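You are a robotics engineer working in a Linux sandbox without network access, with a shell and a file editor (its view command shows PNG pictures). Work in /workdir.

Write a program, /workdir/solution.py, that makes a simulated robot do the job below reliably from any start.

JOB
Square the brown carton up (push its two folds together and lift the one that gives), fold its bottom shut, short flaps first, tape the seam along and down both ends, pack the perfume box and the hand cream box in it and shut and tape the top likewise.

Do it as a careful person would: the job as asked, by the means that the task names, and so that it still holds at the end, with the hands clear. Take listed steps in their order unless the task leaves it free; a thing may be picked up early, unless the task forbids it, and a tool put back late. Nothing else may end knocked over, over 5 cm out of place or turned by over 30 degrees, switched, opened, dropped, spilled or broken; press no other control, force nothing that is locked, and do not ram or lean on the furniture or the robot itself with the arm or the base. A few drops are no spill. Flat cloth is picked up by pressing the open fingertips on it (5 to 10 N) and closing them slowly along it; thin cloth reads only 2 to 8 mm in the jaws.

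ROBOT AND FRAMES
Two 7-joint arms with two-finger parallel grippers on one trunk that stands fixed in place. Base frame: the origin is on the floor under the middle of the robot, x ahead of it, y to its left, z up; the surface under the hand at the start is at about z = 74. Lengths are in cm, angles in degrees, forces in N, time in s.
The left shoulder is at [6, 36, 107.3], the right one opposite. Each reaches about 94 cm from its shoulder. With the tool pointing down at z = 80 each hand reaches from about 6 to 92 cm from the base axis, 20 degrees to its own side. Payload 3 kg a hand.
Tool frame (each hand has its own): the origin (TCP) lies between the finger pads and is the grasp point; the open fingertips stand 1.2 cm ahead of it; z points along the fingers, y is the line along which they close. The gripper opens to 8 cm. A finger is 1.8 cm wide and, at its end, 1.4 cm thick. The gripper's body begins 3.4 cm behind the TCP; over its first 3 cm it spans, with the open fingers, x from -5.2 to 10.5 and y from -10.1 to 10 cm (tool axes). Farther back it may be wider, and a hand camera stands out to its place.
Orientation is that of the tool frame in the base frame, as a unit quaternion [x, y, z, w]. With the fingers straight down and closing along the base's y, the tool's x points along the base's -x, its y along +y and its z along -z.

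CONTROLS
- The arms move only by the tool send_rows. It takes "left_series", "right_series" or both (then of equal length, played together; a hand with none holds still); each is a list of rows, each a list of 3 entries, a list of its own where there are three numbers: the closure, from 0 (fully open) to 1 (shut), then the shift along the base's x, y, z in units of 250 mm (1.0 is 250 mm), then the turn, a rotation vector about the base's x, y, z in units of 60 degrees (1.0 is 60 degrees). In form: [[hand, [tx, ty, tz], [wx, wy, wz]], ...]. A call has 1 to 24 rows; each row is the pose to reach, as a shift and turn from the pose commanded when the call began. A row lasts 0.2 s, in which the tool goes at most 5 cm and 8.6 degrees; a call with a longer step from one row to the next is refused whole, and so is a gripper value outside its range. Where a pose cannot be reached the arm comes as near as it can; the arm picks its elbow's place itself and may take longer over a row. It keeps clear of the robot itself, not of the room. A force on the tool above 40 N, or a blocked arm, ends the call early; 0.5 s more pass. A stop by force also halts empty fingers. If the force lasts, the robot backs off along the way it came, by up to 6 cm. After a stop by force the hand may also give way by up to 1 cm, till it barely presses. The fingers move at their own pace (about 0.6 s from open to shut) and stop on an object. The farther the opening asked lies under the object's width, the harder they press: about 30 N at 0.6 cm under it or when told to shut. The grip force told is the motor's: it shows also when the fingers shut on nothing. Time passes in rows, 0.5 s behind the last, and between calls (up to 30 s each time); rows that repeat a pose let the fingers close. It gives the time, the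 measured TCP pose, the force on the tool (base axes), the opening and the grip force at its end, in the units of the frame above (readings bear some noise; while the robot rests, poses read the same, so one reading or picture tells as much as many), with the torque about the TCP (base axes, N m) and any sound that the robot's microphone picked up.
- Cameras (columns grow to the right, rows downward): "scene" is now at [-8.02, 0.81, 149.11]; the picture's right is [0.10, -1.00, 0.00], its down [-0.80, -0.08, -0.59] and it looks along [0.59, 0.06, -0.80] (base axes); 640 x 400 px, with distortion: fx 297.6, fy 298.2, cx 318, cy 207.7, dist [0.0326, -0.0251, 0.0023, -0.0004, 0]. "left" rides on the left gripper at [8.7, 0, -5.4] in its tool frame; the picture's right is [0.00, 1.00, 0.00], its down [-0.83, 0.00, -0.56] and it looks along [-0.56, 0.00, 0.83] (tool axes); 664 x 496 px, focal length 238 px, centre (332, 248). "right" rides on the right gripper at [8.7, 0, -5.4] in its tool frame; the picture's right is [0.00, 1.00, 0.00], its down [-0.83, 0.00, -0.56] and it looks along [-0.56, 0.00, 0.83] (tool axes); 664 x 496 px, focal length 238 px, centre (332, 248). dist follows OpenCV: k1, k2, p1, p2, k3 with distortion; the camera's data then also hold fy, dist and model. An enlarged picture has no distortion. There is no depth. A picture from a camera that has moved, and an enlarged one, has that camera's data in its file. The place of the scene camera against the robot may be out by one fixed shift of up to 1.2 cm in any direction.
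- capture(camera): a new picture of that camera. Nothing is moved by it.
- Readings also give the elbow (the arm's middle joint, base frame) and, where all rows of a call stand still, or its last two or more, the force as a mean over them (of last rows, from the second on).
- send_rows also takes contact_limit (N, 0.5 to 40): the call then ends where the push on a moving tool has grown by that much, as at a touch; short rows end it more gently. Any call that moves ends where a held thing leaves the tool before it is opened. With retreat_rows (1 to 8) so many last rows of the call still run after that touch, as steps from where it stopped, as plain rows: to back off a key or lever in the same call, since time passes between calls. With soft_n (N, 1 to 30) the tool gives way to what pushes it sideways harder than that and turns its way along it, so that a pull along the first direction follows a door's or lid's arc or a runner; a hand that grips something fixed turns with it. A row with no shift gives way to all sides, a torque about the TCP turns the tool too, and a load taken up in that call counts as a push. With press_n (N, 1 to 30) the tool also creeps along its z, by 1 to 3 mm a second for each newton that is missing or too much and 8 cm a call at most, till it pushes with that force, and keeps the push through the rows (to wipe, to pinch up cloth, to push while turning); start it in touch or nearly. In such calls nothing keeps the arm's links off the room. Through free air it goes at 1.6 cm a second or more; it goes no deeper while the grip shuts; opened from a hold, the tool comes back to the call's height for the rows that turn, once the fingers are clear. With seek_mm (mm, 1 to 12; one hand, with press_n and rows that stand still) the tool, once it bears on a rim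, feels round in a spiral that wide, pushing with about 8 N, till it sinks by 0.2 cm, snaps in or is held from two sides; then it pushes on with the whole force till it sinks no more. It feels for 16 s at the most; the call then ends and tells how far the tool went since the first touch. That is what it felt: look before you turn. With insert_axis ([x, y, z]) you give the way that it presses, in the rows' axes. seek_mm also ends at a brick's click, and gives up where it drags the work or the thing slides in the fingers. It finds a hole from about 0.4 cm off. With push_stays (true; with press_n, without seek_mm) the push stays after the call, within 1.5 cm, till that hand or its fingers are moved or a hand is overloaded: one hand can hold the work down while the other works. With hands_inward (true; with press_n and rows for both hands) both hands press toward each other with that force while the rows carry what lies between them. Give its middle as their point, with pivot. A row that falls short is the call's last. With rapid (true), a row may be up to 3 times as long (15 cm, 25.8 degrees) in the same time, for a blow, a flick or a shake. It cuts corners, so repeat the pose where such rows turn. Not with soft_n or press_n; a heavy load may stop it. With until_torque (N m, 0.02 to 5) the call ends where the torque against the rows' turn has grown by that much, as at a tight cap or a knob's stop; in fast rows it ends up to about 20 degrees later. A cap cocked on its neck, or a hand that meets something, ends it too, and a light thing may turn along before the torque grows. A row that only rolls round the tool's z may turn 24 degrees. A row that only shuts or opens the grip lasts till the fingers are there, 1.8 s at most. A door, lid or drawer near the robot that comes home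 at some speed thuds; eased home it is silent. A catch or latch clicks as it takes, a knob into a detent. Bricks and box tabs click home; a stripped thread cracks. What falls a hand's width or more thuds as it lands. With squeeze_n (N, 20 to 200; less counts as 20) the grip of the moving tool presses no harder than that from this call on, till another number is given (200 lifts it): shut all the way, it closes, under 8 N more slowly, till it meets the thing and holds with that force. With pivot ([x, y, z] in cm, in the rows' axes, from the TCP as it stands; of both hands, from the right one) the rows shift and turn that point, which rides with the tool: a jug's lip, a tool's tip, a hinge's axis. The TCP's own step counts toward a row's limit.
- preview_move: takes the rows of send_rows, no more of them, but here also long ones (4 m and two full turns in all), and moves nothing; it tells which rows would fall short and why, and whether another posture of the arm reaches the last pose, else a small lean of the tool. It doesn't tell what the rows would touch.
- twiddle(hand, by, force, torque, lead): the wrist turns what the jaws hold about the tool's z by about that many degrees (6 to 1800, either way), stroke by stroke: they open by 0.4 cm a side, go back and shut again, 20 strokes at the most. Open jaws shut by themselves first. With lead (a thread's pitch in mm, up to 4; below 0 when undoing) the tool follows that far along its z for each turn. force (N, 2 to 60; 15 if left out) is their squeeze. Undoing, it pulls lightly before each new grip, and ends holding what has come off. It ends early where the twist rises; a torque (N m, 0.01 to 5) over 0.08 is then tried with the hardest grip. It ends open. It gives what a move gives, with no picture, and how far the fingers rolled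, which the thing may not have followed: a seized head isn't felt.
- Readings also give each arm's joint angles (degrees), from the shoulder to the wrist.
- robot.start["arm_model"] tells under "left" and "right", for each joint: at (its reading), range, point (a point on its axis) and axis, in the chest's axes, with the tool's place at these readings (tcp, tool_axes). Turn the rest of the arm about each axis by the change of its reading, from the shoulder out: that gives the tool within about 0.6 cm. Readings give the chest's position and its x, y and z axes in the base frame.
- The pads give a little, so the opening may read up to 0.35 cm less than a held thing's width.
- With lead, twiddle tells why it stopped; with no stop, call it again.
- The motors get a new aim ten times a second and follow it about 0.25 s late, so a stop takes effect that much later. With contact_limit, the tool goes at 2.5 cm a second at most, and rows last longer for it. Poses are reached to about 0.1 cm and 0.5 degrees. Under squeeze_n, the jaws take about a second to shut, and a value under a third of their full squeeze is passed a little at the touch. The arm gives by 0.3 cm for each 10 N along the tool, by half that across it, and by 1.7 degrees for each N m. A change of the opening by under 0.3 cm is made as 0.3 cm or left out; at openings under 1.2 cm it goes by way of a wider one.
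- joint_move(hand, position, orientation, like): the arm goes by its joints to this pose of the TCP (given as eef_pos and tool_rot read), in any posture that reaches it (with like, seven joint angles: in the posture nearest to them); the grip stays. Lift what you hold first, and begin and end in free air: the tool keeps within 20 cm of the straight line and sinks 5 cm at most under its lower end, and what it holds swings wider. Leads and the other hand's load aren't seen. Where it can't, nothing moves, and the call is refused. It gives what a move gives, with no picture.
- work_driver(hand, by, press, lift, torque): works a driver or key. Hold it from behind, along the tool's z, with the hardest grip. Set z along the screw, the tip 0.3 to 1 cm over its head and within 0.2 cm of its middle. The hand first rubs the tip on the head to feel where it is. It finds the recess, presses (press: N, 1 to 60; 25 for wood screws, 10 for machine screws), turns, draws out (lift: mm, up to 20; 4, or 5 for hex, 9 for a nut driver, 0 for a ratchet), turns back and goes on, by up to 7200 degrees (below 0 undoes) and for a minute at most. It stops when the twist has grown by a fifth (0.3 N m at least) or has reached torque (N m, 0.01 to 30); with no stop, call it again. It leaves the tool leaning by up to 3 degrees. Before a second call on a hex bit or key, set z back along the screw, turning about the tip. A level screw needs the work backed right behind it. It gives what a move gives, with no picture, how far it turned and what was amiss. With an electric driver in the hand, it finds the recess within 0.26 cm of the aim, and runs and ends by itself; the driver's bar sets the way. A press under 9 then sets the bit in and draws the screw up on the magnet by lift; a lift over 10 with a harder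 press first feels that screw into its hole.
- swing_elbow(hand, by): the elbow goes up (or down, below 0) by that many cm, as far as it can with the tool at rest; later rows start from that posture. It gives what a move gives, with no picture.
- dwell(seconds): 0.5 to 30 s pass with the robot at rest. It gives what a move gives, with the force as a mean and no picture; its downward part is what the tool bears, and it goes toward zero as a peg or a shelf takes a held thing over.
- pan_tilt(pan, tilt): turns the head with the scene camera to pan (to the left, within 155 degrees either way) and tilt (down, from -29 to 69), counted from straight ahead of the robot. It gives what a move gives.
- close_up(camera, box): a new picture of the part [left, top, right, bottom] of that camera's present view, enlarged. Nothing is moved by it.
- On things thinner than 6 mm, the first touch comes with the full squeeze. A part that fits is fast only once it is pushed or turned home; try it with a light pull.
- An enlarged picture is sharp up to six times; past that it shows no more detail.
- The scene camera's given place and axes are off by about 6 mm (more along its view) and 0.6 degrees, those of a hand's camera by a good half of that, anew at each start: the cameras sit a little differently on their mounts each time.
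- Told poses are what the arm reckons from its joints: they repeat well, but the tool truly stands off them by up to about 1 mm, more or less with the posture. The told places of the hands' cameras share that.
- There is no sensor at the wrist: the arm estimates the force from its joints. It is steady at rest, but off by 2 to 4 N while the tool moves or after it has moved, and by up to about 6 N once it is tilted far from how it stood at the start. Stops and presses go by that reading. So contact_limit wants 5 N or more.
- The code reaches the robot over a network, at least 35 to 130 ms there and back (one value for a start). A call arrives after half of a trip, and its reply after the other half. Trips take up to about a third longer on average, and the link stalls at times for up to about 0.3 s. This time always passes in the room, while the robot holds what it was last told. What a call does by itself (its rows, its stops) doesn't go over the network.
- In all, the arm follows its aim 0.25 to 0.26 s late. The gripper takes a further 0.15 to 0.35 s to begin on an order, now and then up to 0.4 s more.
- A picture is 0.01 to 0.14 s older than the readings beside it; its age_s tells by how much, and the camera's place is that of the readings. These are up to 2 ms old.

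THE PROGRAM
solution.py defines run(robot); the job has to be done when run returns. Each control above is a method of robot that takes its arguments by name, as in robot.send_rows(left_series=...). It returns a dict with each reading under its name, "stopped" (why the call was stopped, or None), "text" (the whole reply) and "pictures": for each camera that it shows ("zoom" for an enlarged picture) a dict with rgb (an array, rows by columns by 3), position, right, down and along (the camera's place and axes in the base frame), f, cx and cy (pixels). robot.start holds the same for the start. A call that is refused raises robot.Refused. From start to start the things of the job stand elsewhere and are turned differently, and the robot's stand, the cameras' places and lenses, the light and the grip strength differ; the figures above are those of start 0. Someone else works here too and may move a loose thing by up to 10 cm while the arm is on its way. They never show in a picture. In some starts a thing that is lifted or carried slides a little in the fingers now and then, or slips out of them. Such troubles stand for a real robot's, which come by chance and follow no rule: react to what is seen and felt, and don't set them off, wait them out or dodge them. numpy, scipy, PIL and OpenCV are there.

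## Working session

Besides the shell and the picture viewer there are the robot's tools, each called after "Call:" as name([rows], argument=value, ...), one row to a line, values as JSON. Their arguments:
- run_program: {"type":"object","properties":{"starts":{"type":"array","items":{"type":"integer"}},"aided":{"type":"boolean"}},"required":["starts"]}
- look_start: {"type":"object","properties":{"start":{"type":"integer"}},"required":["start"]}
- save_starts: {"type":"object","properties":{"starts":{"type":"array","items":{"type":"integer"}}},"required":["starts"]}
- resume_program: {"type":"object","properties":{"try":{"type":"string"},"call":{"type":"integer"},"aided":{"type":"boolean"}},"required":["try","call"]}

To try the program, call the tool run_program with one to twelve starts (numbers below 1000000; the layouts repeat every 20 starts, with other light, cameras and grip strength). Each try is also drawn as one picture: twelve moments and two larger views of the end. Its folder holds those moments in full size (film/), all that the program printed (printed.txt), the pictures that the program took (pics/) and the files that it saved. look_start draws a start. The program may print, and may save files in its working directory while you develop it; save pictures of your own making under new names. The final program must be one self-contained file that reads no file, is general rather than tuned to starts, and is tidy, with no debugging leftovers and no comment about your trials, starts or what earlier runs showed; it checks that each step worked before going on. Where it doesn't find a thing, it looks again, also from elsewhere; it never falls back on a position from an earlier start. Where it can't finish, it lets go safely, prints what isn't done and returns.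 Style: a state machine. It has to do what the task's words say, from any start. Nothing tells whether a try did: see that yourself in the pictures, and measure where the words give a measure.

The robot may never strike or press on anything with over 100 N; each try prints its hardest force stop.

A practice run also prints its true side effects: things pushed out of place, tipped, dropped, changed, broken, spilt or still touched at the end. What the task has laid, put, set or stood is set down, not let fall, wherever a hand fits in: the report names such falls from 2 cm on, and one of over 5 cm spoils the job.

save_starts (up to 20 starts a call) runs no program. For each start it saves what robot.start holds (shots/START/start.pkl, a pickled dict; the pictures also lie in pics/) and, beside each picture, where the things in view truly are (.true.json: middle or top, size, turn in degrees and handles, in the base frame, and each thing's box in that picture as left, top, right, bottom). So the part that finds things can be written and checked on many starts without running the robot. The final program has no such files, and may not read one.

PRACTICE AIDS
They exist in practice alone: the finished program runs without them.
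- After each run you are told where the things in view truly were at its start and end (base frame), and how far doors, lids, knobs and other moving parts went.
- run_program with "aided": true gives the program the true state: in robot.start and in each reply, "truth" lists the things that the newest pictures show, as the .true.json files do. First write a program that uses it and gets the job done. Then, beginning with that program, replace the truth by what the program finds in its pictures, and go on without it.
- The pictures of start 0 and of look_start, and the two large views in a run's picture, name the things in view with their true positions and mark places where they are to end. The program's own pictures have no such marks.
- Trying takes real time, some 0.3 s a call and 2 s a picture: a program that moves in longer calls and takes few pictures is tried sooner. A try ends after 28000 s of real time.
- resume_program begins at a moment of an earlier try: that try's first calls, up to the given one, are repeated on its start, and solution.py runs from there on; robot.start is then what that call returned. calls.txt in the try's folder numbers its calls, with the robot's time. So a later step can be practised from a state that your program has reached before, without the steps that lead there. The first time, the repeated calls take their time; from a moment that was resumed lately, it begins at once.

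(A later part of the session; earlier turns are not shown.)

```bash
cd /workdir && cat dev/src/40_job.py | sed -n 1,420p
```

```text
# ---------------------------------------------------------------- the job

class Job:
    """The state machine. Each state is a method that returns the next state.

    A working state first names the stages in which it may leave the carton. Then inspect
    sees which of them it is in, and picks the state that follows from there.
    """

    VISITS = {'inspect': 99, 'place_flat': 10, 'recover': 10, 'pack': 6, 'take_gun': 7, 'tape': 7, 'fetch_gun': 20,
              'set_carton': 8, 'check_box': 10, 'check_tape': 12}
    PARTS = ['square the carton up', 'shut its bottom', 'tape its bottom', 'pack the perfume box',
             'pack the hand cream box', 'shut its top', 'tape its top']

    def __init__(self, robot):
        self.arms, self.eyes = Arms(robot), Eyes(robot)
        self.room = self.station = self.taping_spot = self.carton = self.views = None
        self.stage, self.expected = FLAT, {}
        self.gun_home, self.gun_away, self.roller = None, False, None
        self.packed, self.box_is, self.box_home = [], 'outside', None
        self.done, self.visits, self.failures = set(), Counter(), 0

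    def run(self):
        state = self.survey
        while state:
            state = self.step(state)

    def step(self, state):
        name = state.__name__
        self.visits[name, self.stage.stance] += 1
        if self.visits[name, self.stage.stance] > self.VISITS.get(name, 4):
            return self.give_up
        try:
            state, self.failures = state(), 0
        except (Trouble, self.arms.robot.Refused) as trouble:
            print('%s: %s' % (name, trouble))
            self.failures += 1
            state = self.recover if self.failures < 3 else self.put_down
        return state

    @property
    def middle(self):
        """The height of the middle of the walls."""
        return TABLE + MIDDLE_HEIGHT[self.stage.stance]

    @property
    def top(self):
        return self.middle + SHUT_END

    @property
    def solids(self):
        return placed(carton_model(*self.stage), self.carton)

    @property
    def layby(self):
        """Where the gun has room to be swung to its full length."""
        return Spot(self.gun_home.x - 4, -55, -90)

    def expect(self, spot, **change):
        self.expected[self.stage._replace(**change)] = spot

    # ---- looking and deciding

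    def survey(self):
        self.arms.park()
        edge, leaflet, goods, self.gun_home, self.carton = self.eyes.survey()
        self.room = Room(edge, furnish(leaflet, goods, self.gun_home))
        self.station = self.room.station()
        self.taping_spot = taping_spot(self.station, leaflet)
        self.expect(self.carton)
        return self.place_flat

    def inspect(self):
        self.arms.park()
        self.stage, seen, self.views = self.eyes.carton(self.expected)
        planned = self.expected[self.stage]
        seen = seen.facing(planned.yaw)
        self.carton = seen._replace(yaw=planned.yaw) if seen.near(planned, 3, 3.5) else seen
        self.expected = {self.stage: self.carton}
        return self.decide()

    def decide(self):
        stance, short, long = self.stage
        if self.gun_away:
            return self.fetch_gun
        if stance == 'flat':
            return self.place_flat
        if stance == 'lying':
            return self.check_walls
        if stance == 'on end':
            return self.turn_onto_bottom
        if stance == 'upright' and len(self.packed) < len(GOODS):
            if long != SPREAD:
                return self.open_top
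            return self.pack if self.box_is == 'outside' else self.check_box
        if long in (SPREAD, 0):
            return self.check_short_flaps if short else self.fold_short_flaps
        return self.check_tape

    def check_walls(self):
        angle, seen = wall_angle(self.views, self.carton)
        self.stage, self.carton = self.stage._replace(short=angle), seen._replace(yaw=self.carton.yaw)
        if angle < 82:
            return self.square
        self.done.add('square the carton up')
        return self.stand_up

    def check_short_flaps(self):
        """The long flaps jam on short flaps that stand up too far."""
        down = min(short_flap_angles(self.views[0], self.carton, self.middle - TABLE)) > 78
        return self.fold_long_flaps if down else self.fold_short_flaps

    def check_tape(self):
        """Look at the seam and the near wall from the head, and at the far wall from the right hand."""
        if self.views[0].share('tape', seam_points(self.carton, self.top)) < 0.8:
            return self.take_gun
        end = 'bottom' if self.stage.stance == 'bottom up' else 'top'
        self.done.add('shut its ' + end)
        self.arms.closure['right'] = 0.0
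        lookout = Pose(self.carton.at(-HALF_LENGTH - 4.5, 0, self.top + 5), tool(self.carton.yaw - 180))
        self.arms.move('right', [lookout.at_height(106), lookout])
        behind = self.eyes.take('right')
        self.arms.park('right')
        near = self.views[0].share('tape', tail_points(self.carton, self.top, 1))
        far = behind.share('tape', tail_points(by_far_edge(behind, self.carton, self.top), self.top, -1))
        if min(near, far) > 0.8:
            self.done.add('tape its ' + end)
        elif self.visits['return_gun', self.stage.stance] < 3:
            print('the tape on the %s does not reach down both ends' % end)
            return self.take_gun
        return self.turn_onto_end if end == 'bottom' else self.report

    # ---- opening the flat carton

    def place_flat(self):
        """Press on the flat carton with both hands and slide it toward where it can be opened."""
        arms, room = self.arms, self.room
        goal = room.squaring_spot(self.station)
        flat = self.carton = self.carton.facing(goal.yaw, 360)
        if flat.near(goal, 2.5, 5) and room.clearance(room.squaring_points(flat)) > min(
                1.0, room.clearance(room.squaring_points(goal)) - 0.7):
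            return self.square
        path = [spot for spot in room.drag_path(flat, goal) if abs(spot.yaw - flat.yaw) < 72]
        line = 270 - (path[-1].yaw - flat.yaw) / 2
        nearer = np.clip(min(spot.x for spot in path) - 48, -4, 4)      # keeps the wrists off the shoulders
        offset = turn(Z, -flat.yaw) @ heading(line - 90) * nearer

        def pose(hand, spot, height):
            return drag_pose(hand, spot.at(*offset[:2]), line + spot.yaw - flat.yaw, height)
        arms.closure = dict.fromkeys(HANDS, 1.0)
        arms.both(pose, [(flat, 22), (flat, 9)])
        if not self.look_at_flat(flat).near(flat, 2, 5):
            return self.place_flat
        arms.both(pose, [(flat, 1.9)], step=1)
        arms.both(pose, [(flat, 1.3)], step=0.3, hold=6, press_n=9)
        sunk = {hand: pose(hand, flat, 0).p[2] - arms.aim[hand].p[2] for hand in HANDS}
        arms.both(lambda hand, spot: pose(hand, spot, -sunk[hand]), [(spot,) for spot in path],
                  step=1.2, hold=1, press_n=9)
        self.expect(path[-1])
        arms.both(pose, [(path[-1], 9)])
        self.look_at_flat(path[-1])
        return self.place_flat

    def look_at_flat(self, guess):
        self.carton = self.eyes.from_hands(HANDS, 'carton', flat_model(), guess)
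        self.expect(self.carton)
        return self.carton

    def square(self):
        """Push the folds together, lift the right one, and bend the walls past square so that they stay."""
        arms, first = self.arms, self.stage.short
        flat = self.carton if self.stage == FLAT else self.carton.moved(WIDTH / 2 - fold_slide(first))

        def apart(hand, lift):
            return opening_pose(hand, flat, first, -FOLD_GAP).up(lift)
        arms.closure = dict.fromkeys(HANDS, 1.0)
        arms.both(apart, [(20 - first / 7,), (8,)])
        if self.stage == FLAT:
            if not self.look_at_flat(flat).near(flat, 1, 2):
                return self.place_flat
            flat = self.carton
        for angle in (12, 35, 60, 90):
            self.expect(flat.moved(fold_slide(angle) - WIDTH / 2), stance='lying', short=angle)
        arms.sync()
        arms.both(apart, [(8,), (1.5,)])
        arms.both(apart, [(0,)], step=0.4, hold=2)

        def pose(hand, angle):
            return opening_pose(hand, flat, angle, np.interp(angle, [2, 8, 20, 35], [0.7, 0.6, 0.15, 0.0]))
        arms.both(pose, [(first,)], step=0.3, hold=3, jolts=1)
        for angles in ([3, 4, 6, 8, 10, 13, 16, 20, 25, 30, 35, 40], range(42, 85, 2)):
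            arms.both(pose, [(angle,) for angle in angles if angle > first], hold=2, jolts=1)

        def swing_walls(start, end, count, rise, **options):
            arms.sync('right')
            arms.move('right', [arms.aim['right'].by(fold_place(flat, angle) - fold_place(flat, start))
                                .up((start - angle) * rise) for angle in np.linspace(start, end, count)], **options)
        arms.move('right', [arms.aim['right'].up(-0.35)], hold=2, brace=True, jolts=1)
        arms.move('left', [arms.aim['left'].by(3 * Z - 2 * flat.along)], step=1, brace=True)
        arms.move('left', [fold_pose('left', flat, flat.at(-FLAT_HALF - 3, 0, TABLE + 18), 0)], hold=2, brace=True)
        swing_walls(86, 130, 22, 0, hold=2, press_n=14)
        arms.call('dwell', seconds=14)
        swing_walls(132, 90, 16, 0.04, hold=1)
        return self.inspect

    # ---- turning the carton

    def tumble(self, tumble, goal, stance, pinch_yaw):
        arms, start, end = self.arms, self.carton.moved(yaw=pinch_yaw), goal.moved(yaw=pinch_yaw)
        self.expect(goal, stance=stance, short=0, long=0)

        def pose(hand, share, gap, lift):
            return tumble.pose(hand, start, end, share, gap, lift)
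        arms.closure = dict.fromkeys(HANDS, Tumble.CLOSURE)
        arms.both(pose, [(0, 6, 12), (0, 2.5, 0)])
        arms.sync()
        arms.both(pose, [(0, -0.3, 0)], step=0.5, hold=3)
        arms.both(pose, [(share, -0.3, 1.2) for share in np.linspace(0, 1, 19)], step=1.5, hold=2)
        arms.both(pose, [(1, -0.3, 0.1)], step=0.4, hold=2)
        arms.both(pose, [(1, 2, 0.1)], step=0.5)
        arms.both(pose, [(1, 5, 12)])

    def stand_up(self):
        """Stand the open tube on its top flaps. The hands centre it, which tells the head's error."""
        goal = self.station._replace(yaw=np.interp(self.station.x, [53, 62], [FOLD_YAW, 262]))
        self.tumble(STAND_UP, goal, 'bottom up', 0)
        state = self.inspect()
        if self.stage.stance == 'bottom up' and self.carton.near(goal, 1, 4):
            self.eyes.calibrate(goal, self.eyes.near(self.views[:1], 'carton', carton_model(*self.stage), goal), 1.5)
        return state

    def turn_onto_end(self):
        self.tumble(ONTO_END, self.station._replace(yaw=183.0), 'on end', 90)
        return self.inspect

    def turn_onto_bottom(self):
        self.tumble(ONTO_BOTTOM, self.station._replace(yaw=195.0), 'upright', 90)
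        return self.inspect

    def swivel(self, goal, ways):
        """Close in on the carton's long sides by these ways, and turn it on the table between the hands."""
        arms, start = self.arms, self.carton
        arms.closure = dict.fromkeys(HANDS, 0.0)
        self.over_long_flaps()
        self.on_long_flaps([(ways[0][0], 3, 12), ways[0]])
        self.on_long_flaps(ways[1:], step=1.5)
        arms.both(lambda hand, spot: long_flap_pose(hand, spot, self.middle, *ways[-1]),
                  [(start.toward(goal, share),) for share in np.linspace(0, 1, 13)], step=1.5, hold=1)
        self.carton = goal

    def swivel_by_flaps(self, goal):
        self.expect(goal, long=0)
        self.swivel(goal, [(self.stage.long, 2.5)] + [(angle,) for angle in np.linspace(self.stage.long, 12, 6)])

    def set_carton(self):
        """Bring a carton that was pushed aside back for taping: first along its seam, then across and round."""
        start, goal = self.carton, self.taping_spot
        ahead = (goal.at() - start.at()) @ start.along
        if abs(ahead) < 1.2:
            self.expect(goal)
            self.swivel(goal, [(0, 2.5, -3.5), (0, 0.05, -3.5)])
            self.on_long_flaps([(0, 2.5, -3.5), (0, 3, 6)], step=1)
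            self.over_long_flaps()
            return self.inspect
        hand = 'left' if ahead > 0 else 'right'

        def pose(travel, *way):
            end = start.moved(SIDE[hand] * (LENGTH - WIDTH) / 2 + travel, 0, -90)
            return long_flap_pose(hand, end, self.middle, 0, *way)
        self.arms.closure[hand] = 0.0
        self.arms.move(hand, [pose(0, 3, 12).at_height(107), pose(0, 3, 8)])
        self.expect(start.moved(ahead))
        self.arms.ease(hand, [pose(0, 2.5, -3.5), pose(0, 0, -3.5), pose(ahead, 0, -3.5), pose(ahead, 2.5, -3.5)])
        return self.inspect

    def over_long_flaps(self):
        """Both hands stand upright over the long sides, so that the elbows stay in."""
        self.arms.play({hand: [Pose(self.carton.at(0, 17 * SIDE[hand], 107), tool(yaw))]
                        for hand, yaw in zip(HANDS, (180, 260))})

    def on_long_flaps(self, ways, face=1, **options):
        self.arms.both(lambda hand, *way: long_flap_pose(hand, self.carton, self.middle, *way, face=face),
                       ways, **options)

    # ---- shutting an end

    def fold_short_flaps(self):
        """Fold both short flaps far past level and hold them there, for longer if a box is in their way."""
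        arms = self.arms

        def pose(hand, *way):
            return short_flap_pose(hand, self.carton, self.middle, *way)
        self.expect(self.carton, short=FOLDED)
        arms.closure = dict.fromkeys(HANDS, 0.0)
        arms.both(pose, [(0, 2.5, 13), (0, 2.5)])
        met = arms.both(pose, [(angle,) for angle in range(0, 161, 5)], hold=2, contact_limit=15)
        arms.call('dwell', seconds=30 if met else 6)
        back = [(angle,) for angle in range(150, 55, -10) if pose('left', angle).p[2] > arms.aim['left'].p[2]]
        arms.both(pose, back + [(60, 1, 4.5)])
        return self.inspect

    def fold_long_flaps(self):
        """Turn the seam to where the gun can follow it, and crease the long flaps shut."""
        self.swivel_by_flaps(self.taping_spot)
        self.expect(self.carton, long=CREASED)
        self.on_long_flaps([(angle, -0.5 * angle / 90) for angle in range(18, 91, 6)], hold=12)
        self.on_long_flaps([(angle, 0.2) for angle in (80, 65, 50, 35)] + [(30, 3, 7)])
        self.over_long_flaps()
        return self.inspect

    def press_flaps(self, along, lean, approach):
        """The left hand comes down on both long flaps and keeps pressing."""
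        pose = holding_pose(self.carton, along, self.top, lean)
        self.arms.closure['left'] = 0.0
        self.arms.move('left', [pose.up(approach + 4).by(-16 * self.carton.across), pose.up(approach)])
        self.arms.move('left', [pose.up(-0.1)], step=0.8)
        self.arms.move('left', [self.arms.aim['left']], hold=8, press_n=18, push_stays=True)

    def release_flaps(self):
        lifted = self.arms.aim['left'].up(5)
        self.arms.move('left', [lifted, lifted.up(3).by(-22 * self.carton.across)], brace=True)

    # ---- the tape gun

    def on_handle(self):
        return abs(self.arms.opening('right') - GUN_HANDLE) < 0.3

    def grip_handle(self, squeeze):
        self.arms.grip('right', 1.0, squeeze_n=squeeze)
        if not self.on_handle():
            self.arms.grip('right', 0.2)
            raise Trouble('the fingers missed the handle of the tape gun')

    def take_gun(self):
        arms = self.arms
        if not self.carton.near(self.taping_spot.moved(-1.5), 3, 7):
            return self.set_carton
        roll, gun, _ = self.eyes.gun(self.solids)
        if roll or not gun.near(self.gun_home, 3.5, 20):
            return self.fetch_gun
        arms.closure['right'] = 0.2
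        arms.move('right', [gun_grip_pose(gun).up(height) for height in (28, 9)])
        gun = self.eyes.from_hands(['right'], 'gun', gun_model(), gun)
        self.gun_away, self.roller = True, Roller(arms, self.carton, self.top)
        arms.ease('right', [gun_grip_pose(gun).up(height) for height in (7, 0)])
        self.grip_handle(200)
        arms.move('right', gun_raising(gun), step=2)
        if not self.on_handle():
            raise Trouble('the tape gun has turned in the fingers')
        return self.tape

    def tape(self):
        """Roll the tape up the far wall, along the seam and down the near wall, and cut it."""
        roller = self.roller
        self.expect(self.carton, long=90)
        roller.go_behind()
        self.press_flaps(7.5, 12, 7)
        roller.check_grip()
        roller.climb_far_wall()
        roller.start_seam()
        self.release_flaps()
        roller.finish_seam()
        self.press_flaps(-6, 0, 5)
        roller.descend_near_wall()
        roller.cut()
        roller.go_aside()
        return self.return_gun

    def return_gun(self):
        self.lay_gun_down()
        self.release_flaps()
        if not self.eyes.from_hands(['right'], 'gun', gun_model(), self.gun_home).near(self.gun_home, 3.5, 20):
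            raise Trouble('the tape gun is not back in its place')
        self.gun_away = False
        return self.inspect

    def lay_gun_down(self):
        """Lay the gun in its place, or on the lay-by if it stands too far out of the hand for that."""
        arms = self.arms
        slide = gun_slide(self.eyes.take('right'), arms.pose('right'))
        way = gun_lowering(self.layby, slide) if slide > 2.8 else gun_raising(self.gun_home)[::-1]
        start, pose = way[0].up(2.5), arms.aim['right']
        arms.move('right', [pose.at_height(max(pose.p[2], start.p[2])), start])
        arms.move('right', [pose.up(1.5) for pose in way], step=2, contact_limit=15)
        if arms.aim['right'].p[2] > TABLE + 9:
            raise Trouble('the tape gun met the table too soon')
        arms.touch('right', -Z, 2.5, step=0.15)
        arms.grip('right', 0.2)
        arms.move('right', [arms.aim['right'].up(9)])

    def fetch_gun(self):
        """Push a fallen gun over if it stands on edge, else slide it by its roll to its place or to be flipped."""
        roll, gun, _ = self.eyes.gun(self.solids)
        model, room = gun_model(roll), self.room.round_carton(self.carton, self.stage, 'gun')
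        point = np.append(model[0].mean(0)[:2], model[0][:, 2].max())
        goal = self.layby if roll else self.gun_home
        self.gun_away = True
        if roll % 180:
            goals = [gun.moved(0, 9 * side) for side in (np.sign(roll), -np.sign(roll))]
            goal = max(goals, key=lambda goal: min(room.clearance(np.vstack(placed(model, goal))), 1))
            self.slide(*room.stroke([gun.toward(goal, k / 3) for k in range(4)], point), 1.0)
        elif not gun.near(goal, 3.5, 20):
            self.slide(*room.stroke(room.route(model, gun, goal), point), 0.4)
        elif roll:
            return self.flip_gun(gun)
        else:
            self.gun_away = False
            return self.decide()
        return self.inspect

    def flip_gun(self, gun):
        arms, (grip, *way) = self.arms, gun_flipping(gun)
        arms.closure['right'] = 0.2
        arms.move('right', [grip.up(28), grip.up(9)])
        arms.ease('right', [grip])
        self.grip_handle(20)
        with suppress(Trouble):
            arms.move('right', way, step=1.5, hold=1)
```

```bash
cd /workdir && cat dev/src/10_base.py
```

```text
"""Erect the brown carton, tape its bottom, pack two boxes and tape its top.

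Lengths are in cm and angles in degrees, all in the base frame. The job runs as a
state machine (class Job); every state looks at its result before the next begins.
"""
import itertools
import math
import re
from collections import Counter, namedtuple
from contextlib import suppress

import cv2
import numpy as np
from scipy.ndimage import minimum_filter
from scipy.spatial.transform import Rotation
from scipy.stats import theilslopes

X, Y, Z = np.eye(3)
HANDS = ('left', 'right')
SIDE = {'left': -1, 'right': 1}
SHOULDER = {'left': np.array([6.0, 36.0, 107.3]), 'right': np.array([6.0, -36.0, 107.3])}
TABLE = 74.0

# The carton. Its creases lie on the inner faces of the card.
LENGTH, WIDTH, CARD, FLAP = 22.0, 15.0, 0.36, 7.55
LONG_WALL, SHORT_WALL = 9.6, 8.8
HALF_LENGTH, HALF_WIDTH = LENGTH / 2 + CARD, WIDTH / 2 + CARD
OPEN_END = LONG_WALL / 2 + FLAP     # from the middle of the walls to the flaps' free edges
SHUT_END = LONG_WALL / 2 + 0.2      # ... and to the outside of shut flaps
FLAT_HALF = (LENGTH + WIDTH) / 2
MIDDLE_HEIGHT = {'bottom up': OPEN_END, 'upright': SHUT_END}

# How the carton stands, and how far the short and the long flaps of its upper end lean inward.
# While it is flat or lying, short is the angle of its short walls.
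Stage = namedtuple('Stage', 'stance short long')
FLAT = Stage('flat', 2, 0)
FOLDED, CREASED, SPREAD = 92, 50, -50

# The goods, in the order in which they are stacked, and the tray under them.
GOODS = {'perfume box': (11.5, 5.0, 3.8), 'hand cream box': (12.5, 4.2, 3.4)}
TRAY_SIZE, TRAY_FLOOR = (27.0, 17.0, 1.2), TABLE + 0.5

# The tape gun in its own frame: x toward the nose, z along the roll's axle.
GUN_ROLL, GUN_ROLL_RADIUS = np.array([3.6, 0.8, 0.0]), 5.45
GUN_ROLLER, GUN_ROLLER_RADIUS = np.array([14.15, -5.05, 0.0]), 1.2
GUN_GRIP = np.array([-3.8, -1.6, 0.0])
GUN_HANDLE, GUN_HANDLE_X = 2.25, (-15.3, -2.5)
GUN_PLATE = [(-4.0, 2.5), (5.0, 2.8), (14.8, -4.0), (14.0, -6.0), (-4.0, -2.8)]
GUN_TAPE = [[(8.2, 3.7), (13.2, -4.3)], [(15.0, -4.2), (13.0, -2.4)]]
GUN_NOSE, GUN_HEIGHT = 15.35, 5.8

TIP, PAD = 1.1, 0.85                # the fingertip's edges lie at tool z = TIP, x = +-PAD
WRIST = 20.7                        # ... and the wrist joint this far behind the TCP


class Trouble(Exception):
    """A step did not go as planned."""


class Jolt(Trouble):
    """A move was stopped by the force on a hand."""


# ---------------------------------------------------------------- geometry

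def heading(yaw):
    return np.array([math.cos(math.radians(yaw)), math.sin(math.radians(yaw)), 0.0])


def yaw_of(vector):
    return math.degrees(math.atan2(vector[1], vector[0]))


def wrap(angle, period=360.0):
    return (angle + period / 2) % period - period / 2


def turn(axis, angle):
    return Rotation.from_rotvec(np.asarray(axis) * math.radians(angle)).as_matrix()


def rotation_vector(R):
    return np.degrees(Rotation.from_matrix(R).as_rotvec())


def tool(camera_yaw, lean_yaw=0.0, lean=0.0):
    """The tool pointing down, its camera toward one yaw and its top leaning toward another."""
    x = heading(camera_yaw)
    return turn(heading(lean_yaw + 90), lean) @ np.column_stack([x, np.cross(x, Z), -Z])


class Pose(namedtuple('Pose', 'p R')):
    def by(self, shift):
        return Pose(self.p + shift, self.R)

    def up(self, height):
        return self.by(Z * height)

    def at_height(self, z):
        return self.up(z - self.p[2])


class Spot(namedtuple('Spot', 'x y yaw')):
    """A place and a direction on the table."""

    @property
    def along(self):
        return heading(self.yaw)

    @property
    def across(self):
        return heading(self.yaw + 90)

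    def at(self, along=0.0, across=0.0, z=TABLE):
        return np.array([self.x, self.y, z]) + self.along * along + self.across * across

    def moved(self, along=0.0, across=0.0, yaw=0.0):
        return Spot(*self.at(along, across)[:2], self.yaw + yaw)

    def toward(self, other, share):
        return Spot(*(np.array(self) + (np.array(other) - np.array(self)) * share))

    def facing(self, yaw, period=180.0):
        """The same thing, described by its direction nearest to this yaw."""
        return Spot(self.x, self.y, yaw + wrap(self.yaw - yaw, period))

    def distance(self, other):
        return math.hypot(self.x - other.x, self.y - other.y)

    def near(self, other, distance, angle):
        return self.distance(other) <= distance and abs(wrap(self.yaw - other.yaw)) <= angle


# ---------------------------------------------------------------- arms

def in_reach(hand, pose):
    """Whether the elbow's range lets the wrist be that far from the shoulder."""
    arm = pose.p - WRIST * pose.R[:, 2] - SHOULDER[hand]
    along = arm @ pose.R[:, 2]
    return 22 < math.hypot(along, math.sqrt(arm @ arm - along ** 2) - 8.8) < 70


class Leg:
    """The straight way between two poses; a wide swivel goes the way round that the wrist allows."""

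    MIDDLE_YAW = {'left': 110, 'right': 230}

    def __init__(self, hand, start, end):
        first, last = (wrap(yaw_of(pose.R[:, 0]) - self.MIDDLE_YAW[hand]) for pose in (start, end))
        pointing_down = max(start.R[2, 2], end.R[2, 2]) < -0.7
        self.start, self.shift = start, end.p - start.p
        self.swivel = last - first if pointing_down and abs(last - first) > 120 else 0.0
        self.spin = rotation_vector(turn(Z, -self.swivel) @ end.R @ start.R.T)

    def rows_needed(self, step):
        return max(1, math.ceil(np.linalg.norm(self.shift) / step - 1e-6),
                   math.ceil((abs(self.swivel) + np.linalg.norm(self.spin)) / 8 - 1e-6))

    def pose(self, share):
        return Pose(self.start.p + self.shift * share,
                    turn(Z, self.swivel * share) @ turn(self.spin, share) @ self.start.R)


class Arms:
    """Turns lists of poses into calls of the robot and keeps track of what it was told."""

    PARK = {'left': Pose(np.array([45.0, 26.0, 110.0]), tool(180, 180, 10)),
            'right': Pose(np.array([45.0, -44.0, 110.0]), tool(180, 180, 10))}
    PARK_JOINTS = {'left': [2.6, -33.1, 11.4, 145.7, 6.7, 66.9, 9.6],
                   'right': [-8.3, -33.4, -3.8, 146.5, -2.2, 66.8, -10.5]}
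    CLEAR_HEIGHT = 107.0

    def __init__(self, robot):
        self.robot = robot
        self.reply = robot.start
        self.aim = {hand: self.pose(hand) for hand in HANDS}
        self.closure = {hand: min(1.0, max(0.0, 1 - self.opening(hand) / 8)) for hand in HANDS}
        self.sounds = ''

    def pose(self, hand):
        return Pose(np.array(self.reply[hand + '_eef_pos'], float),
                    Rotation.from_quat(self.reply[hand + '_tool_rot']).as_matrix())

    def opening(self, hand):
        return self.reply[hand + '_grip_width']

    def holds(self, hand):
        return self.closure[hand] == 1 and 1.5 < self.opening(hand) < 6

    def sync(self, *hands):
        for hand in hands or HANDS:
            self.aim[hand] = self.pose(hand)

    def call(self, control, **arguments):
        try:
            self.reply = getattr(self.robot, control)(**arguments)
        except self.robot.Refused as refusal:
            raise Trouble('%s was refused: %s' % (control, refusal))
        self.sounds += ' '.join(line for line in self.reply['text'].split('\n') if 'heard' in line)
        return self.reply['stopped']

    def heard(self, sound):
        """Whether this sound came since the last time of asking."""
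        sounds, self.sounds = self.sounds, ''
        return sound in sounds

    def play(self, paths, step=4.5, hold=0, jolts=0, **options):
        """Move the hands together through their lists of poses; True if a touch ended the move.

        So many jolts are forgiven: the move goes on from the row in which it was stopped.
        """
        rows = {hand: [self.aim[hand]] for hand in paths}
        for poses in zip(*paths.values()):
            legs = {hand: Leg(hand, rows[hand][-1], pose) for hand, pose in zip(paths, poses)}
            count = max(leg.rows_needed(step) for leg in legs.values())
            for hand, leg in legs.items():
                rows[hand] += [leg.pose(k / count) for k in range(1, count + 1)]
        rows = {hand: poses[1:] + poses[-1:] * hold for hand, poses in rows.items()}
        while any(rows.values()):
            try:
                if self.send({hand: poses[:24] for hand, poses in rows.items()}, options):
                    return True
                played = 24
            except Jolt as jolt:
                row = re.search(r'row (\d+)', str(jolt))
                if not (jolts and row):
                    raise
                jolts, played = jolts - 1, int(row[1]) - 1
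            rows = {hand: poses[played:] for hand, poses in rows.items()}
        return False

    def send(self, rows, options):
        series = {hand + '_series': [[float(self.closure[hand]), ((p - self.aim[hand].p) / 25).tolist(),
                                      (rotation_vector(R @ self.aim[hand].R.T) / 60).tolist()]
                                     for p, R in poses] for hand, poses in rows.items()}
        stopped = self.call('send_rows', **series, **options)
        for hand in set(HANDS) - set(rows):
            self.sync(hand)
        if stopped:
            self.sync(*rows)
            if 'as much as was asked' in stopped:
                return True
            raise (Jolt if 'passed its limit' in stopped else Trouble)(stopped)
        for hand, poses in rows.items():
            self.aim[hand], pose = poses[-1], self.pose(hand)
            if 'press_n' in options:
                self.sync(hand)
            elif (np.linalg.norm(pose.p - poses[-1].p) > 1.6
                  or np.linalg.norm(rotation_vector(pose.R @ poses[-1].R.T)) > 5):
                self.sync(*rows)
                raise Trouble('the %s hand did not reach its pose' % hand)
        return False

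    def move(self, hand, poses, brace=False, **options):
        """Move one hand; with brace the other keeps pushing as it does."""
        paths = {hand: poses}
        if brace:
            other = HANDS[hand == 'left']
            paths[other] = [self.aim[other]] * len(poses)
        return self.play(paths, **options)

    def both(self, pose_of, ways, **options):
        """Move both hands through pose_of(hand, *way) for each way."""
        return self.play({hand: [pose_of(hand, *way) for way in ways] for hand in HANDS}, **options)

    def grip(self, hand, closure, **options):
        self.closure[hand] = closure
        self.move(hand, [self.aim[hand]], hold=6, **options)

    def touch(self, hand, direction, reach, step=0.06):
        """Feel slowly along a direction; True if something was met. The first stop may be the force reading's whim."""
        goal = self.aim[hand].by(direction * reach)
        return all(self.move(hand, [goal], step=step, contact_limit=5) for _ in range(2))

    def ease(self, hand, poses):
        """Go slowly through poses near things, where nothing should be met."""
        if self.move(hand, poses, step=0.5, hold=1, contact_limit=12):
            raise Trouble('the %s hand met something on its way' % hand)

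    def park(self, *hands):
        """Lift the hands clear and bring the arms to their resting posture, out of the scene's view."""
        hands = hands or HANDS
        paths = {}
        for hand in hands:
            lifted, goal = self.aim[hand].at_height(max(self.aim[hand].p[2], self.CLEAR_HEIGHT)), self.PARK[hand].p
            paths[hand] = [lifted, lifted.by(0.2 * (goal - lifted.p))]
        with suppress(Trouble):
            self.play(paths)
        for hand in hands:
            if self.aim[hand].p[2] < TABLE + 13:
                raise Trouble('the %s hand could not be lifted clear' % hand)
            self.swing(hand, self.PARK[hand], self.PARK_JOINTS[hand])

    def swing(self, hand, pose, joints):
        """Go through free air to a pose, in the posture nearest to these joint angles."""
        self.call('joint_move', hand=hand, position=pose.p.tolist(), like=joints,
                  orientation=Rotation.from_matrix(pose.R).as_quat().tolist())
        self.sync(hand)
```

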